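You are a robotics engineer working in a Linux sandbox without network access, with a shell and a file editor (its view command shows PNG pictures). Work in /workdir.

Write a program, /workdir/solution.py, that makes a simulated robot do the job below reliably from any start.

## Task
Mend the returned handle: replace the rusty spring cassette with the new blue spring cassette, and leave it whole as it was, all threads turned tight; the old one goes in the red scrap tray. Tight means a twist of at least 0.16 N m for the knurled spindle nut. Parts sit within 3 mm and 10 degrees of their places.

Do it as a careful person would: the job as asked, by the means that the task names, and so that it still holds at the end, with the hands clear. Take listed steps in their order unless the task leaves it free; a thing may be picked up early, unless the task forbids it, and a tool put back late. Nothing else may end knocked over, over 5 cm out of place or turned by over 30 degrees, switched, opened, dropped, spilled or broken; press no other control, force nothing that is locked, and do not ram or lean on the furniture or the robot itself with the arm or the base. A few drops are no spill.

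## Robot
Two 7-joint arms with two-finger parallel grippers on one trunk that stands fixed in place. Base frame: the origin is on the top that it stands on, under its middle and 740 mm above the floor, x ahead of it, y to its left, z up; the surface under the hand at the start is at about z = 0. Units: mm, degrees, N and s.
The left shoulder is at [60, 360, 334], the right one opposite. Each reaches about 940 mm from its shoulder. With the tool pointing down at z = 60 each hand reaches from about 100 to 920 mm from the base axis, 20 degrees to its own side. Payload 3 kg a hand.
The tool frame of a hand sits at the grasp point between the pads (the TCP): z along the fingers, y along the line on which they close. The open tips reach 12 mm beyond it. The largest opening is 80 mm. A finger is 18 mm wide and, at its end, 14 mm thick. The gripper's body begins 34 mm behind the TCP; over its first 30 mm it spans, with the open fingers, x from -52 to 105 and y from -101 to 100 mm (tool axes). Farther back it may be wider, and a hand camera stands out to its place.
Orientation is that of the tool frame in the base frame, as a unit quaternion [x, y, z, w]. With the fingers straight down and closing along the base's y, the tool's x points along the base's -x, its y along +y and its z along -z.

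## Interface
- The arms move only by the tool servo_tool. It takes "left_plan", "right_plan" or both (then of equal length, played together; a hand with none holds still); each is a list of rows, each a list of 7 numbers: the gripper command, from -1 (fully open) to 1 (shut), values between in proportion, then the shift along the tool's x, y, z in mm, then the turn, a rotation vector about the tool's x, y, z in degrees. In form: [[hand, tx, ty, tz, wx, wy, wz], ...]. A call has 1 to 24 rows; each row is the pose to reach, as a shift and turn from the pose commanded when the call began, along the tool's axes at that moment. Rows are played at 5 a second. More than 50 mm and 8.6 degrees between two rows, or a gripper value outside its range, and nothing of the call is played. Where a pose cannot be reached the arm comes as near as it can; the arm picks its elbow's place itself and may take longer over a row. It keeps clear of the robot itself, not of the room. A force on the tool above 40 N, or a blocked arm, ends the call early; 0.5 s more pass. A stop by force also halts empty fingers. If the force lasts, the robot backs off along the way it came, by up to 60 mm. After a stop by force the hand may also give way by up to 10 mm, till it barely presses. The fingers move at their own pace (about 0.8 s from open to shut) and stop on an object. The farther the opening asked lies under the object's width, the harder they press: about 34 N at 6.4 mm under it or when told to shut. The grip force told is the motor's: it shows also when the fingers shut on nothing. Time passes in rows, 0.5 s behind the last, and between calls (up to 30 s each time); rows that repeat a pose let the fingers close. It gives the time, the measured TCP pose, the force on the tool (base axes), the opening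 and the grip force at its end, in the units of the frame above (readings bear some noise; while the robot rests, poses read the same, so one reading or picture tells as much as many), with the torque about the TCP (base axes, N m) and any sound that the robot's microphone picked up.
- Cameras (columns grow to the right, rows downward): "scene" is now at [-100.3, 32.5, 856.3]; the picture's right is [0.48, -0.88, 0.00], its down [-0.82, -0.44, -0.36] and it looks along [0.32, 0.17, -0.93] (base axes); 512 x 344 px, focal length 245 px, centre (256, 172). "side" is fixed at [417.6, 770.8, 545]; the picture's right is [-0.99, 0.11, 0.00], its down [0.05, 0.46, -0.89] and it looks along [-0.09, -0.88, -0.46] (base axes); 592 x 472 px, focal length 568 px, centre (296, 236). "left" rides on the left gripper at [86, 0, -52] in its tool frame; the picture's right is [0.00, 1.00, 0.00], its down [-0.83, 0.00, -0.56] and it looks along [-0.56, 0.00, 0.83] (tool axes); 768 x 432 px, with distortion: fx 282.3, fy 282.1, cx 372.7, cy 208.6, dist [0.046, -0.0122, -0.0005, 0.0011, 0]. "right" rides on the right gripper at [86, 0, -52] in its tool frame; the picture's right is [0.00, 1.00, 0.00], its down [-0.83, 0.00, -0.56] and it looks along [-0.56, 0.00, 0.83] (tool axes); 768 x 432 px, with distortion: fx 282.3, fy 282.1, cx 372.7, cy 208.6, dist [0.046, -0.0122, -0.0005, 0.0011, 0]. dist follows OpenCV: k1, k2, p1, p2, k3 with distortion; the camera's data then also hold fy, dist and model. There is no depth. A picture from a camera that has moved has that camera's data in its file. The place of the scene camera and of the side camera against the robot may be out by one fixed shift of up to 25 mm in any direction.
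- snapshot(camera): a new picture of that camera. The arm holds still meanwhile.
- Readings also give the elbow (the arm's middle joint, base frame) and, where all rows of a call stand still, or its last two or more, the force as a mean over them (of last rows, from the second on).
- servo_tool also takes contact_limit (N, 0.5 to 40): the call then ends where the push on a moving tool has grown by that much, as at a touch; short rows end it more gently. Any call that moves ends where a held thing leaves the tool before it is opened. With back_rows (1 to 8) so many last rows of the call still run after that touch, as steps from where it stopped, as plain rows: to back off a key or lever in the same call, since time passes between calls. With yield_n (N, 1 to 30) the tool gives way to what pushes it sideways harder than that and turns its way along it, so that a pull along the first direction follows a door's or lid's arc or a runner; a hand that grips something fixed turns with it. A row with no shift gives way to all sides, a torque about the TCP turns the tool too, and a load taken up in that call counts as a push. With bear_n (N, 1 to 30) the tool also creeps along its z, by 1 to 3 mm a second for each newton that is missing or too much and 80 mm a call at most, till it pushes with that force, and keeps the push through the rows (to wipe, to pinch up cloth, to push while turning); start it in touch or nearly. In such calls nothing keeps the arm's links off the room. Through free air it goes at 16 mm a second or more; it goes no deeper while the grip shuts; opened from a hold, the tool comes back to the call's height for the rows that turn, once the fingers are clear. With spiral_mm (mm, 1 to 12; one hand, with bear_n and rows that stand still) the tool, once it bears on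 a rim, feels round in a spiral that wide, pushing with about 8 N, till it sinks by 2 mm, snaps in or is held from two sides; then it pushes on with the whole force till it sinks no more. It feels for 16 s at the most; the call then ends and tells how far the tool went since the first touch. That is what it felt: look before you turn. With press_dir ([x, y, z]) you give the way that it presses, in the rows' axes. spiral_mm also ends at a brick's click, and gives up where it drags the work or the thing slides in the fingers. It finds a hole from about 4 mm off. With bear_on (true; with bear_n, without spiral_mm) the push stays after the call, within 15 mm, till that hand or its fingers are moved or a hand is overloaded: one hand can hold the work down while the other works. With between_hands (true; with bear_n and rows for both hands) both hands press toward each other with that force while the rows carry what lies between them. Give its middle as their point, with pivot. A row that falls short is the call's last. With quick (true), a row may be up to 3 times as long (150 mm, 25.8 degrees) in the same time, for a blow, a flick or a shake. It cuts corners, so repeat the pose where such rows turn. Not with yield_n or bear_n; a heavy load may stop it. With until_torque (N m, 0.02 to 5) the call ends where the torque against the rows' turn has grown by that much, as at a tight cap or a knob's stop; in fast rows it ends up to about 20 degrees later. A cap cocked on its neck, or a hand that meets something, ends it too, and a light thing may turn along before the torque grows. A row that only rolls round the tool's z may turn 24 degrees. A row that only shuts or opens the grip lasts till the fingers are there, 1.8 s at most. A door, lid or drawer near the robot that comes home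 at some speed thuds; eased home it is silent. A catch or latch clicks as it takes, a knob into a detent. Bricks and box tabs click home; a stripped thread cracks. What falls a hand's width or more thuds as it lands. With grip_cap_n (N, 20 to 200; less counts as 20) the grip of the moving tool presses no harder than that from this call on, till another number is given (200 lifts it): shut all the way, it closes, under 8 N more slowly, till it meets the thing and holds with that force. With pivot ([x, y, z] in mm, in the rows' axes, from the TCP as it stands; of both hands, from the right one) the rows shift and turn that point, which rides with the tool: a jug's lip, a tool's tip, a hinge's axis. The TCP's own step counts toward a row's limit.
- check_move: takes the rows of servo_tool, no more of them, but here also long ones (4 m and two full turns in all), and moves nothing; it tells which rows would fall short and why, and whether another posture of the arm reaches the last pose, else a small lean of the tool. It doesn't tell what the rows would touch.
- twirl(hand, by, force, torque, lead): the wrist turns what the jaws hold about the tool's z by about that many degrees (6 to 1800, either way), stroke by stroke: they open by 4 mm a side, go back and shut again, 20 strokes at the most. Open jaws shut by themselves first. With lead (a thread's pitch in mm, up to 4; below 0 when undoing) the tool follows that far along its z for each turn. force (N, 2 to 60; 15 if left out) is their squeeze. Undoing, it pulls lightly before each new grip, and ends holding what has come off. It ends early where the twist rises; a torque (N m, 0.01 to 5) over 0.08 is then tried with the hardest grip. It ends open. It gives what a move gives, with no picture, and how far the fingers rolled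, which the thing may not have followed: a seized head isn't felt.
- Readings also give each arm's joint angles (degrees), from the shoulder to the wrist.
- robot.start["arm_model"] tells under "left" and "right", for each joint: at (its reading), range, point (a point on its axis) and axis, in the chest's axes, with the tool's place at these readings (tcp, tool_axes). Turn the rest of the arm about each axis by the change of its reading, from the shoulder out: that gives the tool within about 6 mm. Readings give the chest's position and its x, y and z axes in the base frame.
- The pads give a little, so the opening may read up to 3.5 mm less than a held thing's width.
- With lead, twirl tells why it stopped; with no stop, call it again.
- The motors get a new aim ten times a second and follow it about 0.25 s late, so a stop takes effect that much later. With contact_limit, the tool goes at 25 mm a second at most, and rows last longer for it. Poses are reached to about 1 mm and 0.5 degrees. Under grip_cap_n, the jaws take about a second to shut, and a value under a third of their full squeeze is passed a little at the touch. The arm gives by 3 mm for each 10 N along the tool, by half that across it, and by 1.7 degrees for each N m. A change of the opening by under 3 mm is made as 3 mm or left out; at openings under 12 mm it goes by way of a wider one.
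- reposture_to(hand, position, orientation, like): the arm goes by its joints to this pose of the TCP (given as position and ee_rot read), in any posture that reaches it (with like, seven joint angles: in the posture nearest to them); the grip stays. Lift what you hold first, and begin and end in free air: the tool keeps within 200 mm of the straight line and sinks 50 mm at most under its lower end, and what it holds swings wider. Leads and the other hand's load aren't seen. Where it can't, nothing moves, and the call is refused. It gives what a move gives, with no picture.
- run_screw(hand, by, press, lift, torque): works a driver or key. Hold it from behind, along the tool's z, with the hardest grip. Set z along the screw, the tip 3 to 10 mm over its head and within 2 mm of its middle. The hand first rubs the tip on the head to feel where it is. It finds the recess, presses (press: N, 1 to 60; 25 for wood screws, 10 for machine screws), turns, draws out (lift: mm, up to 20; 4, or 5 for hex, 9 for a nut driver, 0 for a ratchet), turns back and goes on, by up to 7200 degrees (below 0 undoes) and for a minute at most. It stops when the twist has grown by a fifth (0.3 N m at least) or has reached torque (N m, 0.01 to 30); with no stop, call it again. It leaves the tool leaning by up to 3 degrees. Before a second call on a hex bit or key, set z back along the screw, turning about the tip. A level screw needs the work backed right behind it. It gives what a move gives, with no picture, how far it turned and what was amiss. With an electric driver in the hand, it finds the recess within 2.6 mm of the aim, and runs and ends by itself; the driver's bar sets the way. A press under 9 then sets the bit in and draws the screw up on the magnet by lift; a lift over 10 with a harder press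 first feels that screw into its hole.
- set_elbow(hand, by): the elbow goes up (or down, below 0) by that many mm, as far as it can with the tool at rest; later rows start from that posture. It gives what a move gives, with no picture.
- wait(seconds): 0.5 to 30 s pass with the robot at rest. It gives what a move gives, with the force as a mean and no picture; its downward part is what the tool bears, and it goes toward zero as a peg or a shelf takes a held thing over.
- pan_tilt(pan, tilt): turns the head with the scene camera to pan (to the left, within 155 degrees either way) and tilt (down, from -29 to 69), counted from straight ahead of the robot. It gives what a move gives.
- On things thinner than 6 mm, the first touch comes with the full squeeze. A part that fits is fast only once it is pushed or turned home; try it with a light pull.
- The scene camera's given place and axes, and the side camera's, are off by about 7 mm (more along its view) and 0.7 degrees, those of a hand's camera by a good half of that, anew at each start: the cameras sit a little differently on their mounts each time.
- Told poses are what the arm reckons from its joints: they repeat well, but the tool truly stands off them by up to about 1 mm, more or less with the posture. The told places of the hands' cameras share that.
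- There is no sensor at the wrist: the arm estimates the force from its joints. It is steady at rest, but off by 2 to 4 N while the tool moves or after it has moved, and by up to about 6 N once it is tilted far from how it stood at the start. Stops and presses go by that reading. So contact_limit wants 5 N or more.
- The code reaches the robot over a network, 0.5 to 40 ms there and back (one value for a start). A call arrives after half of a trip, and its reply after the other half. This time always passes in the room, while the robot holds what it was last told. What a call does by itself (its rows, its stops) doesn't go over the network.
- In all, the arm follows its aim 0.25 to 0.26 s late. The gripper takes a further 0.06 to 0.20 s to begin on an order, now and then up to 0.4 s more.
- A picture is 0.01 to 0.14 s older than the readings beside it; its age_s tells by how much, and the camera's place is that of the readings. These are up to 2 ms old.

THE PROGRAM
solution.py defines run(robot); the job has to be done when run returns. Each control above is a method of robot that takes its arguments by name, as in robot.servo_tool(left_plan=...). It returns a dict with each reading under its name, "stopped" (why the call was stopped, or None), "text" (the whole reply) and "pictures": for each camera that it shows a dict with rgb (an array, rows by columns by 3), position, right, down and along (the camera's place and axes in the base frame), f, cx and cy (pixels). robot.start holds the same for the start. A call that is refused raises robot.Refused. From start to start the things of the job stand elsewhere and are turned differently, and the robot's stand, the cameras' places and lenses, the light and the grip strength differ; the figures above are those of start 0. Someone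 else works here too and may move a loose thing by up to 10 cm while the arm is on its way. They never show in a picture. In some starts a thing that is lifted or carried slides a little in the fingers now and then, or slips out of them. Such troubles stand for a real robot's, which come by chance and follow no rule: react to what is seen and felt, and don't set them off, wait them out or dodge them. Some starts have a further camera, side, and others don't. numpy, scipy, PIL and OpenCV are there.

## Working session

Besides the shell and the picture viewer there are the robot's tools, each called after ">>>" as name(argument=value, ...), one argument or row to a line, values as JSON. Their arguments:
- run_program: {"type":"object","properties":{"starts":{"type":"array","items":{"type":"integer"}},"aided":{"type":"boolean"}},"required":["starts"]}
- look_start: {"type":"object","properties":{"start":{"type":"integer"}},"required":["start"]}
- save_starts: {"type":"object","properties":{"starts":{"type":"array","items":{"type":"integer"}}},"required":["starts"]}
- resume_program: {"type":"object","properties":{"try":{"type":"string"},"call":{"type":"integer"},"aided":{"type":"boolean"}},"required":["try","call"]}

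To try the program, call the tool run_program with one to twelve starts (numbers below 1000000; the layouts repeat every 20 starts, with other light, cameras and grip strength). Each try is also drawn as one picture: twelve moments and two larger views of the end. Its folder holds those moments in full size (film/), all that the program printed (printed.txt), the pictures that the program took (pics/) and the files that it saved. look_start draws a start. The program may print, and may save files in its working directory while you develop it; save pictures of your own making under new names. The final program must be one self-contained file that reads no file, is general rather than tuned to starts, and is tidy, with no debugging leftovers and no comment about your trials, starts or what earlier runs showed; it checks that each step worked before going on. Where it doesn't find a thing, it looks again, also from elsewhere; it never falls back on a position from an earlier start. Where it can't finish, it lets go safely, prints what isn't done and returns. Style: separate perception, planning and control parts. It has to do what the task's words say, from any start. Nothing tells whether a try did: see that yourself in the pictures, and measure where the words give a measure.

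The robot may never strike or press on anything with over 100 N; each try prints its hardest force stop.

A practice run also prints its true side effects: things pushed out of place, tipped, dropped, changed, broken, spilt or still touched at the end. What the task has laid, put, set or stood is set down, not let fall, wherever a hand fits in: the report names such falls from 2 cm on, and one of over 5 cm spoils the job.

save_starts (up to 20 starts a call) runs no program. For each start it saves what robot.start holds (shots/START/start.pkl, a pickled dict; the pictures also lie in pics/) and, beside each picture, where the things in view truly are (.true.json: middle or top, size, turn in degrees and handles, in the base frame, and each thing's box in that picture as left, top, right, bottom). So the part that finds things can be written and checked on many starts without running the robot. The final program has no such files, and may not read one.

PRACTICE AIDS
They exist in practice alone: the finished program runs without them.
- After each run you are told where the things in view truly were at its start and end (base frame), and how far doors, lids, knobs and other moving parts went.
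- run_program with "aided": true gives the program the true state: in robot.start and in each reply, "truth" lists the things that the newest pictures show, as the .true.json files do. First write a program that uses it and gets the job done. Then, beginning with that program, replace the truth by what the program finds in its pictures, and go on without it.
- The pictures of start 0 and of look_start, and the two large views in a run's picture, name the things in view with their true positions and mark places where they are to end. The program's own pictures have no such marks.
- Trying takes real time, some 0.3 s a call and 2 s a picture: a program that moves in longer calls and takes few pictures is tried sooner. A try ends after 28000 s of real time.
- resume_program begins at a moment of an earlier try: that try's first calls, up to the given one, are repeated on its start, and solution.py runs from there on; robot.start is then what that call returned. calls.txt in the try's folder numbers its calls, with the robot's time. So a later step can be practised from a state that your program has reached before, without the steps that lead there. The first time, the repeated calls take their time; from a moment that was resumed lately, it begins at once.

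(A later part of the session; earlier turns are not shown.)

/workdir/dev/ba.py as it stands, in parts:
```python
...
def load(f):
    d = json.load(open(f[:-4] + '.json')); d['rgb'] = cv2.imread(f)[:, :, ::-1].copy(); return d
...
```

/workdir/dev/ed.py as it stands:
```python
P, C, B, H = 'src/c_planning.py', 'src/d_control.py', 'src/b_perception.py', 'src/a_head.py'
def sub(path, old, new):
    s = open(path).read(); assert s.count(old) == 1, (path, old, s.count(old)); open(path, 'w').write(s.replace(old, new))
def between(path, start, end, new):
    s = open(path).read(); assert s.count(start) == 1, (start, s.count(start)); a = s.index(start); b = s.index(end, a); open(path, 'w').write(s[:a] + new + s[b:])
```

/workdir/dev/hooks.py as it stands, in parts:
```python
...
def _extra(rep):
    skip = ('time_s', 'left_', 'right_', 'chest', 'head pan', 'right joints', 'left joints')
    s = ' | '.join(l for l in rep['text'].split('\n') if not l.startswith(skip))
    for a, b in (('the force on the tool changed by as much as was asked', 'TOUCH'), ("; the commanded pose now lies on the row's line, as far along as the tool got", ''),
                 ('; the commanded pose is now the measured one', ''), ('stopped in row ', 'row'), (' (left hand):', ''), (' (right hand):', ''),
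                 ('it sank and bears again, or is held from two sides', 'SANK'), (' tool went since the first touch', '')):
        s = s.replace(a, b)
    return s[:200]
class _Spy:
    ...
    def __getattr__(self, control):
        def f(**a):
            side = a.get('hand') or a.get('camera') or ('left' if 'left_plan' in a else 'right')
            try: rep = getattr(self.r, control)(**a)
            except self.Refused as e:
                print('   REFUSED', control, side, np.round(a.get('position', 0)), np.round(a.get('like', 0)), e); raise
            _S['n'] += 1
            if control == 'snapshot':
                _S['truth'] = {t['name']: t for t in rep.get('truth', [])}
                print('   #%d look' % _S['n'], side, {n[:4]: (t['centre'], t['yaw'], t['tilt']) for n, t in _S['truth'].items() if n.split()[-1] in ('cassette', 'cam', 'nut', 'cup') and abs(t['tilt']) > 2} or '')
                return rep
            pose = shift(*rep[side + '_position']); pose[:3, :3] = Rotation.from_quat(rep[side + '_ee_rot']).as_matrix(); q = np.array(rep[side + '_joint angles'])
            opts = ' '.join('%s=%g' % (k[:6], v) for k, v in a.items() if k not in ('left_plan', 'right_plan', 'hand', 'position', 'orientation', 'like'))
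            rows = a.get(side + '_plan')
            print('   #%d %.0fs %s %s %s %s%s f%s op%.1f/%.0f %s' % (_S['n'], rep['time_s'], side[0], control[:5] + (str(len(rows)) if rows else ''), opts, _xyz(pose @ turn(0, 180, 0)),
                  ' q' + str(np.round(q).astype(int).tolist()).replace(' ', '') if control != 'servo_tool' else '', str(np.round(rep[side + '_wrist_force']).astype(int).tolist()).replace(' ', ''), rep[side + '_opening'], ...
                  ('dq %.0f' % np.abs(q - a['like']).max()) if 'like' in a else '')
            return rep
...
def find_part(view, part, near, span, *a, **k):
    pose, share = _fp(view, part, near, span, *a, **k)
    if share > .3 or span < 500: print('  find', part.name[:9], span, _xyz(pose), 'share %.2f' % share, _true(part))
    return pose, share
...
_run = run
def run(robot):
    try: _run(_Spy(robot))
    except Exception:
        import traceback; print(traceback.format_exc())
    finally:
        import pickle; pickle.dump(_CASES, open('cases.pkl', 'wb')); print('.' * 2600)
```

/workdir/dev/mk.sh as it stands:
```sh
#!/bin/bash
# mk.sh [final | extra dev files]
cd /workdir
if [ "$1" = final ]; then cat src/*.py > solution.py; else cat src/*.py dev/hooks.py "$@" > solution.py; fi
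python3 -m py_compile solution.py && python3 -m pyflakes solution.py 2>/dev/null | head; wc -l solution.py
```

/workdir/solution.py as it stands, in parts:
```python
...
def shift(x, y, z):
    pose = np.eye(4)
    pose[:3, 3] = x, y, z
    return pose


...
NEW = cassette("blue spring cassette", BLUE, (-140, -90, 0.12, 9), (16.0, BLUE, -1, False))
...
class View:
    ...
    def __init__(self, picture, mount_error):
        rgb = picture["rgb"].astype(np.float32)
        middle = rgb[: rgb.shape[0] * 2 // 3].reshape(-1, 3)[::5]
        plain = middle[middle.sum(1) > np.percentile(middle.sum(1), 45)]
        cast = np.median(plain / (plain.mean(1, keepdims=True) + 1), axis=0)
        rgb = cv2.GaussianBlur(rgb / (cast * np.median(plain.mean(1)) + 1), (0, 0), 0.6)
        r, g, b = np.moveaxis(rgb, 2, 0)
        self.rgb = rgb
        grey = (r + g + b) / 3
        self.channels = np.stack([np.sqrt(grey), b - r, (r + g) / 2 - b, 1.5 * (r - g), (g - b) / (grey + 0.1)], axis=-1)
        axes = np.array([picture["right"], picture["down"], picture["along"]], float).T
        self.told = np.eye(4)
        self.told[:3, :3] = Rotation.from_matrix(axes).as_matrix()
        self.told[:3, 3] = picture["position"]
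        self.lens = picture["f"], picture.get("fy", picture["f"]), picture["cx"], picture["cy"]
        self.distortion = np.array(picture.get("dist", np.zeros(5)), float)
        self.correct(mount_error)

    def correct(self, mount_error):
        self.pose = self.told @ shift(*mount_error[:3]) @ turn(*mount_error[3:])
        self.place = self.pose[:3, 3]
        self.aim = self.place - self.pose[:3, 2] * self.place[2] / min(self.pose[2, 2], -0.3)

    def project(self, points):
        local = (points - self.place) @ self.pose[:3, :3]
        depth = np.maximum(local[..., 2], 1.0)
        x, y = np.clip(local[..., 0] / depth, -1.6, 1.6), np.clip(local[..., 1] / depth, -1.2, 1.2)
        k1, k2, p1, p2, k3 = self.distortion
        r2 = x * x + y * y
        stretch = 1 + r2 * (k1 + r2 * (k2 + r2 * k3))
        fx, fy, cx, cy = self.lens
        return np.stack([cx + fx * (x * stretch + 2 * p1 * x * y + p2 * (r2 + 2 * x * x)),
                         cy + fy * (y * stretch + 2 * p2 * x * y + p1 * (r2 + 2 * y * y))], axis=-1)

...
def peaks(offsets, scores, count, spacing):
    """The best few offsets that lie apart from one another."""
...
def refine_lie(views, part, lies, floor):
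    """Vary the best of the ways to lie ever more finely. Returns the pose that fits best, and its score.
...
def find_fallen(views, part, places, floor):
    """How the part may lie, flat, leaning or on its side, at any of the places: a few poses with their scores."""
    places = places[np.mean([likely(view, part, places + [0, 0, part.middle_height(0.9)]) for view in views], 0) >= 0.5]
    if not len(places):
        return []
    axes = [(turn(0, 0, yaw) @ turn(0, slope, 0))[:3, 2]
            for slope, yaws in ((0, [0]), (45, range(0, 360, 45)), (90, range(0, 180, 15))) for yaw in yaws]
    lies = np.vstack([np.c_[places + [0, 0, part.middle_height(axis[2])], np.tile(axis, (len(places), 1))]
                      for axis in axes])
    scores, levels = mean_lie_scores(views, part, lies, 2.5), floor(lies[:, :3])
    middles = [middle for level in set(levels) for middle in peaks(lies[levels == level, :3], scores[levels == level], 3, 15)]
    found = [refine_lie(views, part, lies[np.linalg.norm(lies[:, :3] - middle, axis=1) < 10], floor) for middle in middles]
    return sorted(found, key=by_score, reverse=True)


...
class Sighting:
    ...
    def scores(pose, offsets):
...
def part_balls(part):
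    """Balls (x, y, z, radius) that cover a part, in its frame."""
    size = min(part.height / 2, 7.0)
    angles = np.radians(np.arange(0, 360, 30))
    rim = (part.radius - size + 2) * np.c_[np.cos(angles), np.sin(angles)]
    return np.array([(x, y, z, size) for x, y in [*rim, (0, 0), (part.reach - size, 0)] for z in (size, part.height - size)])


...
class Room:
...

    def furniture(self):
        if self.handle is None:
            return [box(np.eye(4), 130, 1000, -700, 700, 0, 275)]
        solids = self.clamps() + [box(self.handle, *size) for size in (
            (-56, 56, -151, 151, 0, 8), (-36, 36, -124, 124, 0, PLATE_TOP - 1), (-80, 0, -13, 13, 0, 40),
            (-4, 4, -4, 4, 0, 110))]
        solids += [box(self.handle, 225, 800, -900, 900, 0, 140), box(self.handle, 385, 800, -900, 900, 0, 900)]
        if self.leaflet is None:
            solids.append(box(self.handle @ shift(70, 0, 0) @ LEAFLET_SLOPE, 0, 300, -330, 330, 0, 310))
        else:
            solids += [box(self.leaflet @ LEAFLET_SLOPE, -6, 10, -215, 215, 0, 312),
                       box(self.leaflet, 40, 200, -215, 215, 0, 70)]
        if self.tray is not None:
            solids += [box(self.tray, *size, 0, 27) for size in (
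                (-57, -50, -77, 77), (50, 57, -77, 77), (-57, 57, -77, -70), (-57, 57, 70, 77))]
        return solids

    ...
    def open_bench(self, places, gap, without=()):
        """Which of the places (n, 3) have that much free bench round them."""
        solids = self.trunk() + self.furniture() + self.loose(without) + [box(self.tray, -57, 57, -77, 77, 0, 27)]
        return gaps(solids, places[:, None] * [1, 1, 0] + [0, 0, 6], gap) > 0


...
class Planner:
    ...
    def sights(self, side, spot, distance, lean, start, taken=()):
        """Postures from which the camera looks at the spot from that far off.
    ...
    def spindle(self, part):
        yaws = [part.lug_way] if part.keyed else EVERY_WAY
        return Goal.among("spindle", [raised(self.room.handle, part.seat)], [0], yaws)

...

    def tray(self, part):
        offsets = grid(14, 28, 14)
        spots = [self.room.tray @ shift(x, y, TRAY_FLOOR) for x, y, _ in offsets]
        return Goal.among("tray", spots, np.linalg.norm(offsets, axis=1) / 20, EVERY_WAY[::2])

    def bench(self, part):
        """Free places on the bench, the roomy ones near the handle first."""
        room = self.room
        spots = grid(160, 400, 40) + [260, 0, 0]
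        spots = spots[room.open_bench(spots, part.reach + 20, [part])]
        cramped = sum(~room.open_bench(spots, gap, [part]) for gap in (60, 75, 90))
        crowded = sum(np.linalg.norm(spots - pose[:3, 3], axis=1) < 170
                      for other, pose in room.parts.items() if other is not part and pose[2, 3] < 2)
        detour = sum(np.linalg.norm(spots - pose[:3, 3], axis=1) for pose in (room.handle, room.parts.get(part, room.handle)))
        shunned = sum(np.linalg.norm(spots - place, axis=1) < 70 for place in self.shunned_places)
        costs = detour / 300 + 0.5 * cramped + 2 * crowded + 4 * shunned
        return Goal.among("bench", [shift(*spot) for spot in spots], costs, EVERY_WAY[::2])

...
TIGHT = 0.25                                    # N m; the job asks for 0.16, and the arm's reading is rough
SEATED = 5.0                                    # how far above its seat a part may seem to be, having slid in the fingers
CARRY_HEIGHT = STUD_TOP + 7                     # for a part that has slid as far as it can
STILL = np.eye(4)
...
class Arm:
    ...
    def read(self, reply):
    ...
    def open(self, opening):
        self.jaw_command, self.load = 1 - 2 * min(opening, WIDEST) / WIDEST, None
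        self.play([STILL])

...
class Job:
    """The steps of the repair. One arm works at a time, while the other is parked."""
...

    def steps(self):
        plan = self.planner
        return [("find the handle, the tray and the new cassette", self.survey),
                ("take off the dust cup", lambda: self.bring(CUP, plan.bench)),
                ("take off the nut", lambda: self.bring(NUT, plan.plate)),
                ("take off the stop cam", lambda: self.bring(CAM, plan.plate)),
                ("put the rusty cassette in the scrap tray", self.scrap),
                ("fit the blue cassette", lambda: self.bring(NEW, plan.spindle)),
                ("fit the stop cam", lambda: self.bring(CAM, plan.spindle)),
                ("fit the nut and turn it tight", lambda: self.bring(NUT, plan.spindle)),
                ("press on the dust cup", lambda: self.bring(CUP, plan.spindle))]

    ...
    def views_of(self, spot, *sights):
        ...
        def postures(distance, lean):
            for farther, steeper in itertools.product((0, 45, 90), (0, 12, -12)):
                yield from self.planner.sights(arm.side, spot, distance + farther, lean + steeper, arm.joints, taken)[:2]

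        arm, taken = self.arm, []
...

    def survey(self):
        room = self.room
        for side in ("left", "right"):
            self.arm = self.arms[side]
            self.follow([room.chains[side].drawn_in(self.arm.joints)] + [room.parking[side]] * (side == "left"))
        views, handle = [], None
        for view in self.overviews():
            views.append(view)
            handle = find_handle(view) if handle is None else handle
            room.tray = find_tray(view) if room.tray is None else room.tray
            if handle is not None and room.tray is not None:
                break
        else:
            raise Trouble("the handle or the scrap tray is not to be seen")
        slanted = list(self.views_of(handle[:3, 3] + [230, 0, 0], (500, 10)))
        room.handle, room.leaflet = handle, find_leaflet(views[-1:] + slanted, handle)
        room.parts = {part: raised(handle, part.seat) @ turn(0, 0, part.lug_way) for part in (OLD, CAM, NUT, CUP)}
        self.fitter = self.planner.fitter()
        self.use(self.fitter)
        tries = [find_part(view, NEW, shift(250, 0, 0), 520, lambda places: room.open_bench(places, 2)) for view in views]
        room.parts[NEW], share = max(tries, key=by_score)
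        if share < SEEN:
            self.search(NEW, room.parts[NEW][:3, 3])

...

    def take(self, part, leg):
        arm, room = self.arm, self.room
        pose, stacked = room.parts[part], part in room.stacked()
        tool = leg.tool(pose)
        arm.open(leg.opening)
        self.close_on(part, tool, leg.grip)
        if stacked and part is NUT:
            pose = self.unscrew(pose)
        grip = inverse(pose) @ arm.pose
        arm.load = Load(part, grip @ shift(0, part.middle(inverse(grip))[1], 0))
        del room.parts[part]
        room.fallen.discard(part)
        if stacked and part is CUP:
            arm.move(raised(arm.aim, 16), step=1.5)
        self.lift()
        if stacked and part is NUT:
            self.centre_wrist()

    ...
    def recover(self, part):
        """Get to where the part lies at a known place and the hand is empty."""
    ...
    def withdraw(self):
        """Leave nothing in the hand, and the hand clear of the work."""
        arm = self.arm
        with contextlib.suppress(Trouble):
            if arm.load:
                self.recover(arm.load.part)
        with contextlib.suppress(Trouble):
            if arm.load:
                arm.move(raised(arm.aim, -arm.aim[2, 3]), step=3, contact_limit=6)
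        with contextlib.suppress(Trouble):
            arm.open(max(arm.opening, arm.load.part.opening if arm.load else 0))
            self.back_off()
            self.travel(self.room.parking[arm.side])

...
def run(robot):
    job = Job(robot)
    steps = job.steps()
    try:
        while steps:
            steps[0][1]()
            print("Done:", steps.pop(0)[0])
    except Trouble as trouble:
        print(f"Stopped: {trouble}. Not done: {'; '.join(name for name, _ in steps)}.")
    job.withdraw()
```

```bash
cd /workdir && cat > /tmp/e.py <<'E'
exec(open('dev/ed.py').read())
sub(B, """        self.rgb = rgb
        grey = (r + g + b) / 3
        self.channels = np.stack([np.sqrt(grey), b - r, (r + g) / 2 - b, 1.5 * (r - g), (g - b) / (grey + 0.1)], axis=-1)
""", """        grey = (r + g + b) / 3
        self.rgb = rgb
        self.channels = np.dstack([np.sqrt(grey), b - r, (r + g) / 2 - b, 1.5 * (r - g), (g - b) / (grey + 0.1)])
""")
sub(B, """    def project(self, points):
""", """    def project(self, points):
        \"\"\"The pixels (column, row) at which the points are seen.\"\"\"
""")
sub(B, """    def correct(self, mount_error):
""", """    def correct(self, mount_error):
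        \"\"\"Allow for how the camera sits on the hand: a shift and a turn from its told pose.\"\"\"
""")
sub(B, """    middles = [middle for level in set(levels) for middle in peaks(lies[levels == level, :3], scores[levels == level], 3, 15)]
    found = [refine_lie(views, part, lies[np.linalg.norm(lies[:, :3] - middle, axis=1) < 10], floor) for middle in middles]
""", """    found = [refine_lie(views, part, lies[np.linalg.norm(lies[:, :3] - middle, axis=1) < 10], floor)
             for level in set(levels) for middle in peaks(lies[levels == level, :3], scores[levels == level], 3, 15)]
""")
sub(P, """    return np.array([(x, y, z, size) for x, y in [*rim, (0, 0), (part.reach - size, 0)] for z in (size, part.height - size)])
""", """    spots = [*rim, (0, 0), (part.reach - size, 0)]
    return np.array([(x, y, z, size) for x, y in spots for z in (size, part.height - size)])
""")
sub(P, """        detour = sum(np.linalg.norm(spots - pose[:3, 3], axis=1) for pose in (room.handle, room.parts.get(part, room.handle)))
""", """        detour = sum(np.linalg.norm(spots - pose[:3, 3], axis=1)
                     for pose in (room.handle, room.parts.get(part, room.handle)))
""")
sub(P, """    def furniture(self):
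""", """    def furniture(self):
        \"\"\"The holder with the handle, the leaflet, the tray, and a zone to keep out of where they are unknown.\"\"\"
""")
sub(P, """    def tray(self, part):
""", """    def tray(self, _part):
""")
sub(C, """SEATED = 5.0                                    # how far above its seat a part may seem to be, having slid in the fingers
""", """SEATED = 5.0                                    # a part that has slid in the fingers seems that far above its seat
""")
sub(C, """                yield from self.planner.sights(arm.side, spot, distance + farther, lean + steeper, arm.joints, taken)[:2]
""", """                found = self.planner.sights(arm.side, spot, distance + farther, lean + steeper, arm.joints, taken)
                yield from found[:2]
""")
sub(C, """        tries = [find_part(view, NEW, shift(250, 0, 0), 520, lambda places: room.open_bench(places, 2)) for view in views]
""", """        tries = [find_part(view, NEW, shift(250, 0, 0), 520, lambda places: room.open_bench(places, 2))
                 for view in views]
""")
sub(C, """    def survey(self):
""", """    def survey(self):
        \"\"\"Find the handle, the tray, the leaflet and the new cassette, and choose the arm for the spindle.\"\"\"
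""")
sub(C, """    def steps(self):
""", """    def steps(self):
        \"\"\"The job in its order: what each step is, and what does it.\"\"\"
""")
sub(C, """    def take(self, part, leg):
""", """    def take(self, part, leg):
        \"\"\"Grip the part under the hand, free it from the spindle if it is there, and lift it.\"\"\"
""")
sub(C, """        with contextlib.suppress(Trouble):
            if arm.load:
                self.recover(arm.load.part)
""", """        with contextlib.suppress(Exception):
            if arm.load:
                self.recover(arm.load.part)
""")
sub(C, """def run(robot):
""", """def run(robot):
    \"\"\"Do the steps in their order. Whatever stops them, the hand lets go safely and goes clear.\"\"\"
""")
sub(C, """    except Trouble as trouble:
""", """    except Exception as trouble:
""")
E
python3 /tmp/e.py; cat >> dev/hooks.py <<'E'
_steps = Job.steps
def _steps2(self):
    def w(f):
        def g():
            try: f()
            except Trouble: raise
            except Exception:
                import traceback; print(traceback.format_exc()); raise
        return g
    return [(n, w(f)) for n, f in _steps(self)]
Job.steps = _steps2
E
dev/mk.sh final; awk 'length>120{print FILENAME":"FNR": "$0}' src/*.py; tail -22 solution.py
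```

```text
1879 solution.py
        arm.heard = ""
        arm.move(raised(tool, -1), step=2, contact_limit=8)
        if arm.pose[2, 3] > tool[2, 3] + SEATED:
            arm.play([STILL] * 2, bear_n=8, spiral_mm=5)
        arm.play([STILL] * 10, bear_n=30)
        if "snap" not in arm.heard:
            arm.move(raised(arm.aim, -15), step=1)
        if "snap" not in arm.heard:
            raise Mishap("it does not snap home")


def run(robot):
    """Do the steps in their order. Whatever stops them, the hand lets go safely and goes clear."""
    job = Job(robot)
    steps = job.steps()
    try:
        while steps:
            steps[0][1]()
            print("Done:", steps.pop(0)[0])
    except Exception as trouble:
        print(f"Stopped: {trouble}. Not done: {'; '.join(name for name, _ in steps)}.")
    job.withdraw()
```

>>> run_program(
  starts=[80,81,82,83,84,85,86,87,88,89,90,91],
  aided=false,
)

```text
start 80: the program ran to its end; ended at 827 s after 273 calls; force stops 0; side effects: none; picture: runs/037_start80/film.png
truly, at the start (base frame, mm): blue spring cassette middle [23.0, -157.0, 7.0], turned 40.0 degrees; dust cup middle [200.0, -70.0, 100.0], turned -90.0 degrees; red scrap tray top [190.0, 210.0, 4.0], turned -90.0 degrees; handle leaflet middle [484.0, -49.0, 133.0], turned -87.0 degrees; test bin middle [520.0, -550.0, 38.0], turned -93.0 degrees; foam block middle [770.0, 290.0, 130.0]; returns carton middle [520.0, 360.0, 65.0], turned -88.0 degrees
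truly, at the end (base frame, mm): blue spring cassette middle [200.0, -73.0, 87.0], turned -91.0 degrees; dust cup middle [200.0, -70.0, 100.0], turned 150.0 degrees; rusty spring cassette middle [188.0, 216.0, 11.0], turned 2.0 degrees; red scrap tray top [190.0, 210.0, 4.0], turned -90.0 degrees
Done: find the handle, the tray and the new cassette
Done: take off the dust cup
Done: take off the nut
Done: take off the stop cam
The rusty spring cassette: the jaws did not close on it. Trying again.
Done: put the rusty cassette in the scrap tray
Done: fit the blue cassette
Done: fit the stop cam
Done: fit the nut and turn it tight
Done: press on the dust cup

start 81: the program ran to its end; ended at 664 s after 188 calls; force stops 0; side effects: none; picture: runs/037_start81/film.png
truly, at the start (base frame, mm): blue spring cassette middle [358.0, -275.0, 7.0], turned -49.0 degrees; dust cup middle [300.0, -20.0, 100.0], turned -90.0 degrees; red scrap tray top [290.0, 260.0, 4.0], turned -90.0 degrees; handle leaflet middle [539.0, 37.0, 133.0], turned -80.0 degrees; returns carton middle [620.0, 410.0, 65.0], turned -88.0 degrees; foam block middle [870.0, 340.0, 130.0]; test bin middle [620.0, -500.0, 38.0], turned -93.0 degrees; foam block middle [970.0, 340.0, 130.0]; red scrap tray middle [290.0, 260.0, 13.0], turned -90.0 degrees
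truly, at the end (base frame, mm): blue spring cassette middle [300.0, -23.0, 86.0], turned -92.0 degrees; dust cup middle [300.0, -20.0, 100.0], turned -60.0 degrees; rusty spring cassette middle [310.0, 252.0, 11.0], turned 2.0 degrees; red scrap tray top [290.0, 260.0, 4.0], turned -90.0 degrees
Done: find the handle, the tray and the new cassette
Done: take off the dust cup
Done: take off the nut
Done: take off the stop cam
Done: put the rusty cassette in the scrap tray
The blue spring cassette: the jaws did not close on it. Trying again.
Done: fit the blue cassette
Done: fit the stop cam
Done: fit the nut and turn it tight
Done: press on the dust cup

start 82: the program ran to its end; ended at 911 s after 346 calls; force stops 0; side effects: none; picture: runs/037_start82/film.png
truly, at the start (base frame, mm): blue spring cassette middle [183.0, -262.0, 7.0], turned -34.0 degrees; dust cup middle [250.0, -20.0, 100.0], turned -90.0 degrees; red scrap tray top [240.0, 260.0, 4.0], turned -90.0 degrees; foam block middle [820.0, 340.0, 130.0]; returns carton middle [570.0, 410.0, 65.0], turned -88.0 degrees; handle leaflet middle [439.0, -103.0, 133.0], turned -100.0 degrees; foam block middle [920.0, 340.0, 130.0]; test bin middle [570.0, -500.0, 38.0], turned -93.0 degrees; open lock box middle [950.0, 20.0, 155.0], turned 90.0 degrees
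truly, at the end (base frame, mm): blue spring cassette middle [250.0, -23.0, 87.0], turned -90.0 degrees; dust cup middle [250.0, -20.0, 100.0], turned -174.0 degrees; rusty spring cassette middle [231.0, 270.0, 11.0], turned 150.0 degrees; red scrap tray top [240.0, 260.0, 4.0], turned -90.0 degrees
Done: find the handle, the tray and the new cassette
Done: take off the dust cup
Done: take off the nut
Done: take off the stop cam
Done: put the rusty cassette in the scrap tray
Done: fit the blue cassette
Done: fit the stop cam
Done: fit the nut and turn it tight
The dust cup: it has slipped out of the fingers. Trying again.
Done: press on the dust cup

start 83: the program ran to its end; ended at 877 s after 256 calls; force stops 0; side effects: none; picture: runs/037_start83/film.png
truly, at the start (base frame, mm): blue spring cassette middle [182.0, -86.0, 7.0], turned -166.0 degrees; dust cup middle [300.0, -70.0, 100.0], turned -90.0 degrees; red scrap tray top [290.0, 210.0, 4.0], turned -90.0 degrees; handle leaflet middle [487.0, -124.0, 133.0], turned -93.0 degrees; returns carton middle [620.0, 360.0, 65.0], turned -88.0 degrees; foam block middle [870.0, 290.0, 130.0]
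truly, at the end (base frame, mm): blue spring cassette middle [300.0, -72.0, 87.0], turned -90.0 degrees; dust cup middle [300.0, -70.0, 100.0], turned -91.0 degrees; rusty spring cassette middle [306.0, 212.0, 11.0], turned 2.0 degrees; red scrap tray top [290.0, 210.0, 4.0], turned -90.0 degrees
Done: find the handle, the tray and the new cassette
Done: take off the dust cup
Done: take off the nut
Done: take off the stop cam
Done: put the rusty cassette in the scrap tray
Done: fit the blue cassette
Done: fit the stop cam
The spindle nut: it is not seen where it should be. Trying again.
Done: fit the nut and turn it tight
The dust cup: it has slipped out of the fingers. Trying again.
Done: press on the dust cup

start 84: the program ran to its end; ended at 679 s after 210 calls; force stops 0; side effects: none; picture: runs/037_start84/film.png
truly, at the start (base frame, mm): blue spring cassette middle [351.0, -225.0, 7.0], turned 161.0 degrees; dust cup middle [300.0, -20.0, 100.0], turned -90.0 degrees; red scrap tray top [290.0, 260.0, 4.0], turned -90.0 degrees; handle leaflet middle [537.0, -37.0, 133.0], turned -91.0 degrees; returns carton middle [620.0, 410.0, 65.0], turned -88.0 degrees; red scrap tray middle [290.0, 260.0, 13.0], turned -90.0 degrees; foam block middle [870.0, 340.0, 130.0]; test bin middle [620.0, -500.0, 38.0], turned -93.0 degrees
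truly, at the end (base frame, mm): blue spring cassette middle [300.0, -22.0, 87.0], turned -89.0 degrees; dust cup middle [300.0, -20.0, 100.0], turned -120.0 degrees; rusty spring cassette middle [315.0, 262.0, 11.0], turned 0.0 degrees; red scrap tray top [290.0, 260.0, 4.0], turned -90.0 degrees; test bin middle [620.0, -500.0, 38.0], turned -93.0 degrees
Done: find the handle, the tray and the new cassette
Done: take off the dust cup
Done: take off the nut
Done: take off the stop cam
The rusty spring cassette: the tray has been moved. Trying again.
Done: put the rusty cassette in the scrap tray
Done: fit the blue cassette
Done: fit the stop cam
Done: fit the nut and turn it tight
Done: press on the dust cup

start 85: the program ran to its end; ended at 776 s after 283 calls; force stops 0; side effects: none; picture: runs/037_start85/film.png
truly, at the start (base frame, mm): blue spring cassette middle [192.0, -250.0, 7.0], turned -164.0 degrees; dust cup middle [250.0, 80.0, 100.0], turned -90.0 degrees; red scrap tray top [240.0, 360.0, 4.0], turned -90.0 degrees; handle leaflet middle [460.0, 124.0, 133.0], turned -90.0 degrees; returns carton middle [570.0, 510.0, 65.0], turned -88.0 degrees; test bin middle [570.0, -400.0, 38.0], turned -93.0 degrees; red scrap tray middle [240.0, 360.0, 13.0], turned -90.0 degrees
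truly, at the end (base frame, mm): blue spring cassette middle [250.0, 78.0, 87.0], turned -90.0 degrees; stop cam middle [250.0, 85.0, 98.0], turned -91.0 degrees; dust cup middle [250.0, 80.0, 100.0], turned -96.0 degrees; rusty spring cassette middle [261.0, 351.0, 11.0], turned 7.0 degrees; red scrap tray top [240.0, 360.0, 4.0], turned -90.0 degrees; returns carton middle [570.0, 510.0, 65.0], turned -88.0 degrees
Done: find the handle, the tray and the new cassette
Done: take off the dust cup
Done: take off the nut
The stop cam: it has slipped out of the fingers. Trying again.
Done: take off the stop cam
Done: put the rusty cassette in the scrap tray
Done: fit the blue cassette
Done: fit the stop cam
Done: fit the nut and turn it tight
The dust cup: it has slipped out of the fingers. Trying again.
Done: press on the dust cup

start 86: the program ran to its end; ended at 642 s after 186 calls; force stops 0; side effects: none; picture: runs/037_start86/film.png
truly, at the start (base frame, mm): blue spring cassette middle [212.0, 18.0, 7.0], turned -126.0 degrees; dust cup middle [300.0, -20.0, 100.0], turned -90.0 degrees; red scrap tray top [290.0, 260.0, 4.0], turned -90.0 degrees; returns carton middle [620.0, 410.0, 65.0], turned -88.0 degrees; handle leaflet middle [503.0, 8.0, 133.0], turned -81.0 degrees; foam block middle [870.0, 340.0, 130.0]; open lock box middle [1000.0, 20.0, 155.0], turned 90.0 degrees; red scrap tray middle [290.0, 260.0, 13.0], turned -90.0 degrees
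truly, at the end (base frame, mm): blue spring cassette middle [300.0, -23.0, 87.0], turned -89.0 degrees; dust cup middle [300.0, -20.0, 100.0], turned 165.0 degrees; rusty spring cassette middle [315.0, 259.0, 11.0], turned 1.0 degrees; red scrap tray top [290.0, 260.0, 4.0], turned -90.0 degrees
Done: find the handle, the tray and the new cassette
Done: take off the dust cup
Done: take off the nut
Done: take off the stop cam
Done: put the rusty cassette in the scrap tray
Done: fit the blue cassette
Done: fit the stop cam
Done: fit the nut and turn it tight
Done: press on the dust cup

start 87: the program ran to its end; ended at 782 s after 260 calls; force stops 0; side effects: none; picture: runs/037_start87/film.png
truly, at the start (base frame, mm): blue spring cassette middle [293.0, -276.0, 7.0], turned -120.0 degrees; dust cup middle [300.0, -20.0, 100.0], turned -90.0 degrees; red scrap tray top [290.0, 260.0, 4.0], turned -90.0 degrees; foam block middle [870.0, 340.0, 130.0]; returns carton middle [620.0, 410.0, 65.0], turned -88.0 degrees; handle leaflet middle [520.0, 1.0, 133.0], turned -94.0 degrees; foam block middle [970.0, 340.0, 130.0]; open lock box middle [1000.0, 20.0, 155.0], turned 90.0 degrees
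truly, at the end (base frame, mm): blue spring cassette middle [300.0, -22.0, 87.0], turned -90.0 degrees; dust cup middle [300.0, -20.0, 100.0], turned -75.0 degrees; rusty spring cassette middle [285.0, 259.0, 11.0], turned -178.0 degrees; red scrap tray top [290.0, 260.0, 4.0], turned -90.0 degrees
Done: find the handle, the tray and the new cassette
Done: take off the dust cup
Done: take off the nut
Done: take off the stop cam
The rusty spring cassette: the tray has been moved. Trying again.
Done: put the rusty cassette in the scrap tray
Done: fit the blue cassette
Done: fit the stop cam
Done: fit the nut and turn it tight
Done: press on the dust cup

start 88: the program ran to its end; ended at 721 s after 224 calls; force stops 0; side effects: none; picture: runs/037_start88/film.png
truly, at the start (base frame, mm): blue spring cassette middle [362.0, -179.0, 7.0], turned 12.0 degrees; dust cup middle [250.0, -70.0, 100.0], turned -90.0 degrees; red scrap tray top [240.0, 210.0, 4.0], turned -90.0 degrees; handle leaflet middle [561.0, -152.0, 133.0], turned -89.0 degrees; returns carton middle [570.0, 360.0, 65.0], turned -88.0 degrees; foam block middle [820.0, 290.0, 130.0]; test bin middle [570.0, -550.0, 38.0], turned -93.0 degrees; red scrap tray middle [240.0, 210.0, 13.0], turned -90.0 degrees
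truly, at the end (base frame, mm): blue spring cassette middle [250.0, -72.0, 87.0], turned -90.0 degrees; dust cup middle [250.0, -70.0, 100.0], turned -135.0 degrees; rusty spring cassette middle [239.0, 218.0, 11.0], turned 30.0 degrees; red scrap tray top [240.0, 210.0, 4.0], turned -90.0 degrees; test bin middle [570.0, -550.0, 38.0], turned -93.0 degrees
Done: find the handle, the tray and the new cassette
Done: take off the dust cup
Done: take off the nut
Done: take off the stop cam
Done: put the rusty cassette in the scrap tray
Done: fit the blue cassette
Done: fit the stop cam
Done: fit the nut and turn it tight
Done: press on the dust cup

start 89: the program ran to its end; ended at 638 s after 184 calls; force stops 0; side effects: none; picture: runs/037_start89/film.png
truly, at the start (base frame, mm): blue spring cassette middle [162.0, -210.0, 7.0], turned 79.0 degrees; dust cup middle [300.0, -20.0, 100.0], turned -90.0 degrees; red scrap tray top [290.0, 260.0, 4.0], turned -90.0 degrees; handle leaflet middle [568.0, -97.0, 133.0], turned -101.0 degrees; returns carton middle [620.0, 410.0, 65.0], turned -88.0 degrees; test bin middle [620.0, -500.0, 38.0], turned -93.0 degrees; red scrap tray middle [290.0, 260.0, 13.0], turned -90.0 degrees; foam block middle [870.0, 340.0, 130.0]
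truly, at the end (base frame, mm): blue spring cassette middle [300.0, -23.0, 87.0], turned -91.0 degrees; dust cup middle [300.0, -20.0, 100.0], turned -165.0 degrees; rusty spring cassette middle [307.0, 261.0, 11.0], turned 3.0 degrees; red scrap tray top [290.0, 260.0, 4.0], turned -90.0 degrees
Done: find the handle, the tray and the new cassette
Done: take off the dust cup
Done: take off the nut
Done: take off the stop cam
Done: put the rusty cassette in the scrap tray
Done: fit the blue cassette
Done: fit the stop cam
Done: fit the nut and turn it tight
Done: press on the dust cup

start 90: the program ran to its end; ended at 1106 s after 430 calls; force stops 0; side effects: none; picture: runs/037_start90/film.png
truly, at the start (base frame, mm): blue spring cassette middle [334.0, -247.0, 7.0], turned 85.0 degrees; dust cup middle [200.0, -20.0, 100.0], turned -90.0 degrees; red scrap tray top [190.0, 260.0, 4.0], turned -90.0 degrees; foam block middle [770.0, 340.0, 130.0]; handle leaflet middle [511.0, -78.0, 133.0], turned -90.0 degrees; foam block middle [870.0, 340.0, 130.0]; open lock box middle [900.0, 20.0, 155.0], turned 90.0 degrees; returns carton middle [520.0, 410.0, 65.0], turned -88.0 degrees; test bin middle [520.0, -500.0, 38.0], turned -93.0 degrees
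truly, at the end (base frame, mm): blue spring cassette middle [200.0, -22.0, 87.0], turned -90.0 degrees; dust cup middle [200.0, -20.0, 100.0], turned 29.0 degrees; rusty spring cassette middle [186.0, 248.0, 11.0], turned -179.0 degrees; red scrap tray top [190.0, 260.0, 4.0], turned -90.0 degrees
Done: find the handle, the tray and the new cassette
Done: take off the dust cup
Done: take off the nut
Done: take off the stop cam
The rusty spring cassette: the tray has been moved. Trying again.
The rusty spring cassette: it is not seen where it should be. Trying again.
Done: put the rusty cassette in the scrap tray
Done: fit the blue cassette
Done: fit the stop cam
Done: fit the nut and turn it tight
The dust cup: the hand was stopped on its way. Trying again.
Done: press on the dust cup

start 91: the program ran to its end; ended at 620 s after 167 calls; force stops 0; side effects: none; picture: runs/037_start91/film.png
truly, at the start (base frame, mm): blue spring cassette middle [364.0, -225.0, 7.0], turned 66.0 degrees; dust cup middle [300.0, -20.0, 100.0], turned -90.0 degrees; red scrap tray top [290.0, 260.0, 4.0], turned -90.0 degrees; handle leaflet middle [554.0, 25.0, 133.0], turned -101.0 degrees; returns carton middle [620.0, 410.0, 65.0], turned -88.0 degrees; foam block middle [870.0, 340.0, 130.0]; test bin middle [620.0, -500.0, 38.0], turned -93.0 degrees; foam block middle [970.0, 340.0, 130.0]
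truly, at the end (base frame, mm): blue spring cassette middle [300.0, -22.0, 87.0], turned -91.0 degrees; dust cup middle [300.0, -20.0, 100.0], turned -105.0 degrees; rusty spring cassette middle [307.0, 265.0, 11.0], turned -3.0 degrees; red scrap tray top [290.0, 260.0, 4.0], turned -90.0 degrees; test bin middle [620.0, -500.0, 38.0], turned -93.0 degrees
Done: find the handle, the tray and the new cassette
Done: take off the dust cup
Done: take off the nut
Done: take off the stop cam
Done: put the rusty cassette in the scrap tray
Done: fit the blue cassette
Done: fit the stop cam
Done: fit the nut and turn it tight
Done: press on the dust cup
```

```bash
cd /workdir && ls runs/037_start90 runs/037_start90/film; tail -42 runs/037_start91/calls.txt | cut -c1-260
```

```text
runs/037_start90:
calls.txt
film
film.png
pics
printed.txt
solution.py

runs/037_start90/film:
00_0s.png
01_23s.png
02_47s.png
03_69s.png
04_224s.png
05_315s.png
06_392s.png
07_487s.png
08_600s.png
09_702s.png
10_912s.png
11_1106s.png
126 383.6 s reposture_to
127 387.1 s servo_tool
128 438.4 s twirl
129 439.7 s servo_tool
130 482.1 s twirl
131 482.9 s servo_tool
132 533.6 s twirl
133 534.9 s servo_tool
134 570.7 s twirl
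135 572.0 s servo_tool
136 573.1 s servo_tool
137 574.4 s servo_tool
138 575.5 s servo_tool
139 576.4 s servo_tool
140 577.3 s servo_tool
141 578.9 s servo_tool
142 579.9 s servo_tool
143 581.1 s servo_tool
144 582.0 s servo_tool
145 583.3 s servo_tool
146 583.4 s snapshot
147 585.9 s reposture_to
148 588.0 s reposture_to
149 590.0 s reposture_to
150 590.0 s snapshot
151 591.2 s servo_tool
152 592.2 s servo_tool
153 594.3 s servo_tool
154 595.8 s servo_tool
155 597.0 s servo_tool
156 598.0 s reposture_to
157 600.1 s reposture_to
158 605.5 s servo_tool
159 607.7 s servo_tool
160 610.2 s servo_tool
161 611.6 s servo_tool
162 613.5 s servo_tool
163 614.2 s servo_tool
164 614.2 s snapshot
165 615.0 s servo_tool
166 617.7 s reposture_to
167 619.8 s reposture_to
```

View /workdir/runs/037_start90/film.png

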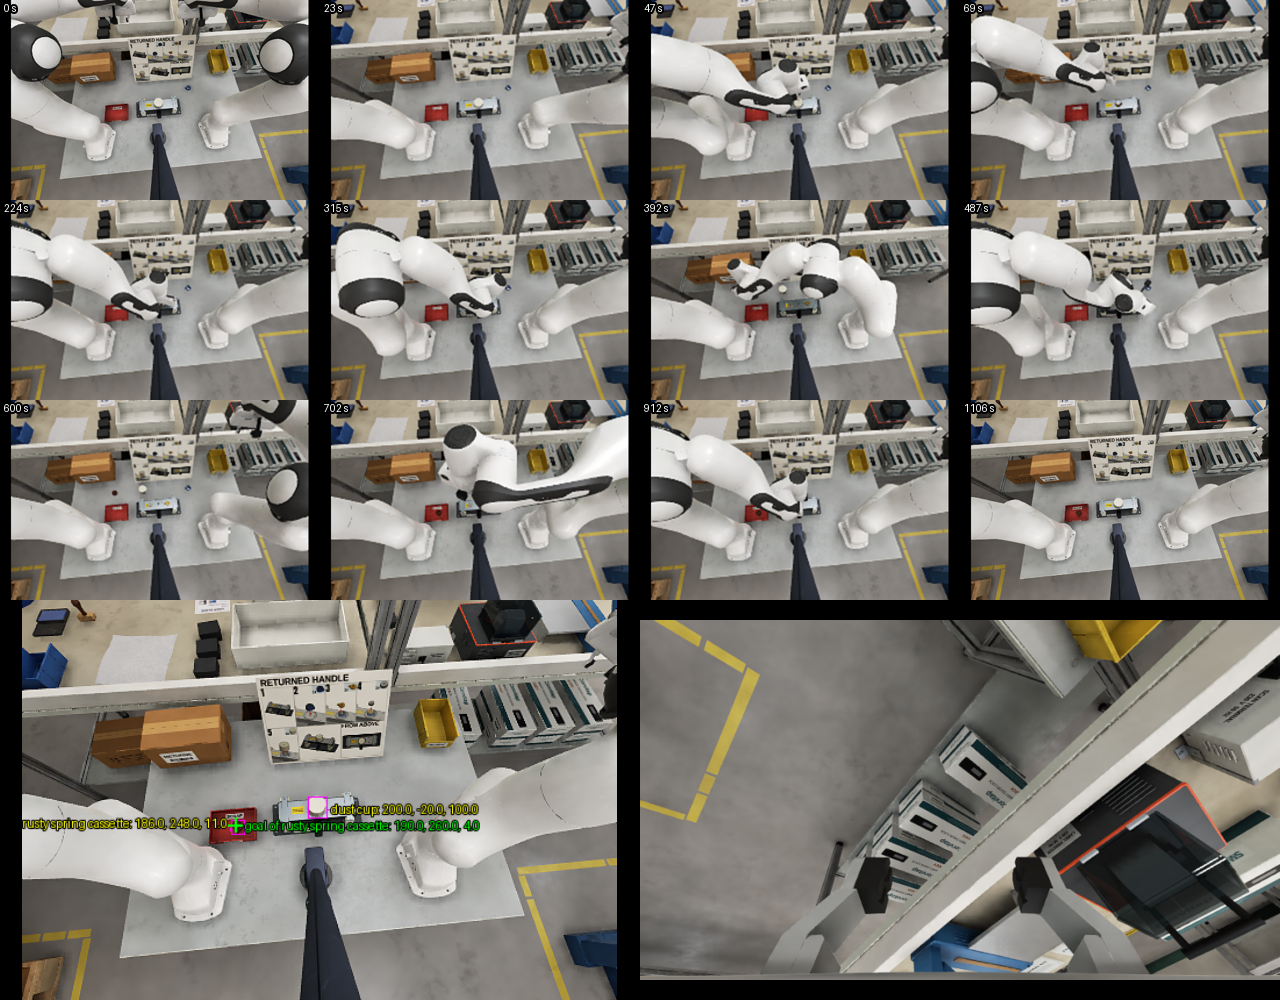

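```bash
cd /workdir && grep -B8 -A6 "until_" runs/036_start72/printed.txt | cut -c1-230 | head -40; grep -h "until_" runs/036_*/printed.txt | cut -c1-250 | awk '{$1=$2=$3=$4=""; print}' | head -30; grep -rn "torque" dev/*.py | head
```

```text
   #131 479s l twirl by=720 force=15 lead=1 (300.4 -18.9 116.1 y88.8 t0.5) q[-11,20,63,145,-36,31,-188] f[-1,1,0] op39.4/0 fingers rolled: 720.0 | strokes: 5 
   #132 481s l servo1  (300.4 -19.2 116.2 y88.8 t0.1) f[-2,2,2] op25.1/37  
   #133 530s l twirl by=720 force=15 lead=1 (300.2 -19.1 114.2 y87.5 t1.1) q[-14,23,66,144,-42,34,-185] f[0,-1,0] op39.3/0 fingers rolled: 720.0 | strokes: 5 
   #134 532s l servo1  (300.6 -19.9 114.1 y87.4 t0.3) f[1,-1,1] op24.9/37  
   #135 571s l twirl by=720 force=15 lead=1 (301.1 -19.5 114.3 y-12.6 t0.4) q[31,9,26,147,-8,25,51] f[0,-1,1] op39.9/0 fingers rolled: 100.0 | strokes: 5 | stopped: it turns too hard, or the strokes slip, at about 0.41 N m 
   #136 572s l servo1  (301.1 -19.5 114.3 y-12.6 t0.4) f[0,0,1] op35.9/0  
   #137 574s l servo9  (300.1 -19.9 116.5 y-78.6 t0.0) f[0,-2,0] op35.9/0  
   #138 576s l servo3 grip_c=40 (300.5 -19.8 116.5 y-78.6 t0.0) f[2,-1,0] op25.1/37  
   #139 577s l servo6 until_=0.25 (300.4 -19.8 116.5 y-94.1 t0.0) f[-1,-2,-2] op24.4/37 row3 the torque grew by the amount asked 
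   #140 578s l servo1  (300.4 -19.8 116.4 y-93.6 t0.0) f[0,-2,-2] op35.5/0  
   #141 579s l servo2  (300.4 -19.8 116.3 y-77.7 t0.0) f[0,-2,1] op35.5/0  
   #142 580s l servo3 grip_c=40 (300.5 -19.8 116.3 y-78.0 t0.0) f[0,-1,0] op25.1/37  
   #143 581s l servo6 until_=0.25 (300.5 -19.9 116.3 y-79.6 t0.0) f[1,0,1] op25.1/37 row2 the torque grew by the amount asked 
   #144 582s l servo3  (300.5 -19.5 116.3 y-102.8 t0.0) f[1,-1,0] op24.8/37  
   #145 583s l servo1  (300.5 -19.4 116.3 y-103.4 t0.2) f[0,0,1] op45.8/0  
   #146 584s l servo4  (300.2 -19.4 191.5 y-103.4 t0.2) f[0,-1,-1] op45.8/0  
   #147 look left 
  spindle spindle n (300.7 -19.4 102.0 y0.0 t0.0) dz 0.0 share 0.88 TRUE [300.0, -20.0, 108.0] y100.0 t0
Done: fit the nut and turn it tight
    until_=0.25 (300.1 -19.5 115.5 y-83.4 t0.2) f[1,-1,-1] op24.6/32 row2 the torque grew by the amount asked
    until_=0.25 (300.1 -19.4 115.5 y-84.6 t0.1) f[-1,0,0] op24.6/32 row2 the torque grew by the amount asked
    until_=0.25 (249.9 29.3 115.4 y141.5 t0.2) f[1,0,1] op24.5/40 row2 the torque grew by the amount asked
    until_=0.25 (249.9 29.3 115.7 y143.5 t0.2) f[1,-1,0] op24.5/39 row2 the torque grew by the amount asked
    until_=0.25 (200.2 -69.8 115.5 y-99.8 t0.3) f[1,-2,0] op25.1/43 row2 the torque grew by the amount asked
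    until_=0.25 (200.2 -69.8 115.3 y-112.3 t0.2) f[0,-1,-1] op24.5/44 row3 the torque grew by the amount asked
    until_=0.25 (250.0 -19.7 115.8 y-92.3 t0.3) f[2,0,2] op24.6/39 row3 the torque grew by the amount asked
    until_=0.25 (250.0 -19.7 115.6 y-94.9 t0.2) f[0,-1,2] op24.6/39 row3 the torque grew by the amount asked
    until_=0.25 (250.6 79.8 115.5 y123.9 t0.1) f[-1,-6,2] op24.7/40 row5 the torque grew by the amount asked
    until_=0.25 (250.4 80.1 115.8 y149.3 t0.3) f[1,-4,2] op25.0/40 row2 the torque grew by the amount asked
    until_=0.25 (299.6 -19.7 115.8 y-83.0 t0.2) f[2,-2,2] op24.7/39 row2 the torque grew by the amount asked
    until_=0.25 (299.8 -19.9 115.9 y-84.5 t0.4) f[2,0,2] op24.7/38 row2 the torque grew by the amount asked
    until_=0.25 (300.4 -19.8 116.5 y-94.1 t0.0) f[-1,-2,-2] op24.4/37 row3 the torque grew by the amount asked
    until_=0.25 (300.5 -19.9 116.3 y-79.6 t0.0) f[1,0,1] op25.1/37 row2 the torque grew by the amount asked
    until_=0.25 (249.4 29.6 116.3 y145.2 t0.1) f[0,0,0] op24.6/39 row2 the torque grew by the amount asked
    until_=0.25 (249.4 29.7 116.2 y145.6 t0.2) f[-1,-2,4] op24.6/39 row2 the torque grew by the amount asked
    until_=0.25 (250.0 30.1 115.7 y140.0 t0.1) f[-3,-2,0] op24.8/35 row3 the torque grew by the amount asked
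    until_=0.25 (249.1 30.8 115.7 y138.4 t0.0) f[-2,-2,-2] op24.8/35 row3 the torque grew by the amount asked
    until_=0.25 (249.7 -19.6 116.3 y-96.8 t0.0) f[0,0,-1] op24.6/40 row3 the torque grew by the amount asked
    until_=0.25 (249.7 -19.7 116.0 y-95.4 t0.0) f[2,-2,0] op24.6/40 row3 the torque grew by the amount asked
    until_=0.25 (250.3 -169.2 116.1 y-96.3 t0.3) f[1,0,-1] op24.5/42 row2 the torque grew by the amount asked
    until_=0.25 (250.3 -169.3 115.9 y-96.3 t0.1) f[0,0,-1] op24.5/43 row2 the torque grew by the amount asked
    until_=0.25 (299.6 30.6 115.7 y131.0 t0.1) f[2,0,-2] op24.4/37 row3 the torque grew by the amount asked
    until_=0.25 (300.1 30.4 115.8 y131.2 t0.3) f[2,1,-5] op24.4/37 row3 the torque grew by the amount asked
dev/base.py:21:        s.t = np.array(rep[s.side + '_torque'], float)
dev/e6.py:23:        r = A.take(robot.twirl(hand='right', by=720, force=15, lead=1.0, torque=0.24)); A.show('twirl'); print(extra(r)); brief(robot.snapshot(camera='right'), ['knurled spindle nut'])
dev/e8.py:5:        r = A.take(robot.twirl(hand='right', by=60, force=15, lead=1.0, torque=tq))
dev/x1.py:15:                done = arm.play([turn(0, 0, a) for a in np.arange(rate, 41, rate)], until_torque=tq)
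```

```bash
cd /workdir && cp -r src bak/src_037 && cp solution.py bak/solution_037.py && python3 - <<'E'
s=open('dev/hooks.py').read()
s=s.replace("rep[side + '_finger_force'], _extra(rep)),","rep[side + '_finger_force'], ('T%.2f ' % rep[side + '_torque'][2] if abs(rep[side + '_torque'][2]) > 0.12 else '') + _extra(rep)),")
open('dev/hooks.py','w').write(s)
E
dev/mk.sh
```

```text
1995 solution.py
```

>>> run_program(
  starts=[80,83,90],
  aided=true,
)

```text
start 80: the program ran to its end; ended at 1653 s after 727 calls; force stops 0; side effects: none; picture: runs/038_start80/film.png
truly, at the start (base frame, mm): blue spring cassette middle [23.0, -157.0, 7.0], turned 40.0 degrees; dust cup middle [200.0, -70.0, 100.0], turned -90.0 degrees; red scrap tray top [190.0, 210.0, 4.0], turned -90.0 degrees; handle leaflet middle [484.0, -49.0, 133.0], turned -87.0 degrees; test bin middle [520.0, -550.0, 38.0], turned -93.0 degrees; foam block middle [770.0, 290.0, 130.0]; returns carton middle [520.0, 360.0, 65.0], turned -88.0 degrees
truly, at the end (base frame, mm): blue spring cassette middle [200.0, -73.0, 87.0], turned -88.0 degrees; dust cup middle [200.0, -70.0, 100.0], turned -37.0 degrees; rusty spring cassette middle [186.0, 215.0, 11.0], turned 153.0 degrees; red scrap tray top [190.0, 210.0, 4.0], turned -90.0 degrees
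................................................................................................................................................................................................................................................................................................................................................................................................................................................................................................................................................................................................................................................................................................................................................................................................................................................................................................................................................................................................................................................................................................................................................................................................................................................................................................................................................................................................................................................................................................................................................................................................................................................................................................................................................................................................................................................................................................................................................................................................................................................................................................................................................................................................................................................................................................................................................................................................................................................................................................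...................................................................................................

start 83: the program ran to its end; ended at 770 s after 230 calls; force stops 0; side effects: none; picture: runs/038_start83/film.png
truly, at the start (base frame, mm): blue spring cassette middle [182.0, -86.0, 7.0], turned -166.0 degrees; dust cup middle [300.0, -70.0, 100.0], turned -90.0 degrees; red scrap tray top [290.0, 210.0, 4.0], turned -90.0 degrees; handle leaflet middle [487.0, -124.0, 133.0], turned -93.0 degrees; returns carton middle [620.0, 360.0, 65.0], turned -88.0 degrees; foam block middle [870.0, 290.0, 130.0]
truly, at the end (base frame, mm): blue spring cassette middle [300.0, -73.0, 87.0], turned -90.0 degrees; dust cup middle [300.0, -70.0, 100.0], turned -149.0 degrees; rusty spring cassette middle [306.0, 212.0, 11.0], turned 6.0 degrees; red scrap tray top [290.0, 210.0, 4.0], turned -90.0 degrees
..........................................................................................................................................................................................................................................................................................................................................................................................................................................................................................................................................................................................................................................................................................................................................................................................................................................................................................................................................................................................................................................................................................................................................................................................................................................................................................................................................................................................................................................................................................................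.........................................................................................................................................................................................................................................................................................................................................................................................................................................................................................................................................................................................................................................................................................................................................................................................................................................................................................................................................................................................................................................................................................

start 90: the program ran to its end; ended at 1351 s after 624 calls; force stops 0; side effects: none; picture: runs/038_start90/film.png
truly, at the start (base frame, mm): blue spring cassette middle [334.0, -247.0, 7.0], turned 85.0 degrees; dust cup middle [200.0, -20.0, 100.0], turned -90.0 degrees; red scrap tray top [190.0, 260.0, 4.0], turned -90.0 degrees; foam block middle [770.0, 340.0, 130.0]; handle leaflet middle [511.0, -78.0, 133.0], turned -90.0 degrees; foam block middle [870.0, 340.0, 130.0]; open lock box middle [900.0, 20.0, 155.0], turned 90.0 degrees; returns carton middle [520.0, 410.0, 65.0], turned -88.0 degrees; test bin middle [520.0, -500.0, 38.0], turned -93.0 degrees
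truly, at the end (base frame, mm): blue spring cassette middle [200.0, -22.0, 87.0], turned -90.0 degrees; dust cup middle [200.0, -20.0, 100.0], turned -90.0 degrees; rusty spring cassette middle [191.0, 262.0, 11.0], turned -14.0 degrees; red scrap tray top [190.0, 260.0, 4.0], turned -90.0 degrees
.................................................................................................................................................................................................................................................................................................................................................................................................................................................................................................................................................................................................................................................................................................................................................................................................................................................................................................................................................................................................................................................................................................................................................................................................................................................................................................................................................................................................................................................................................................................................................................................................................................................................................................................................................................................................................................................................................................................................................................................................................................................................................................................................................................................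..................................................................................................................................................................................................................................................................................................................................................................................................................
```

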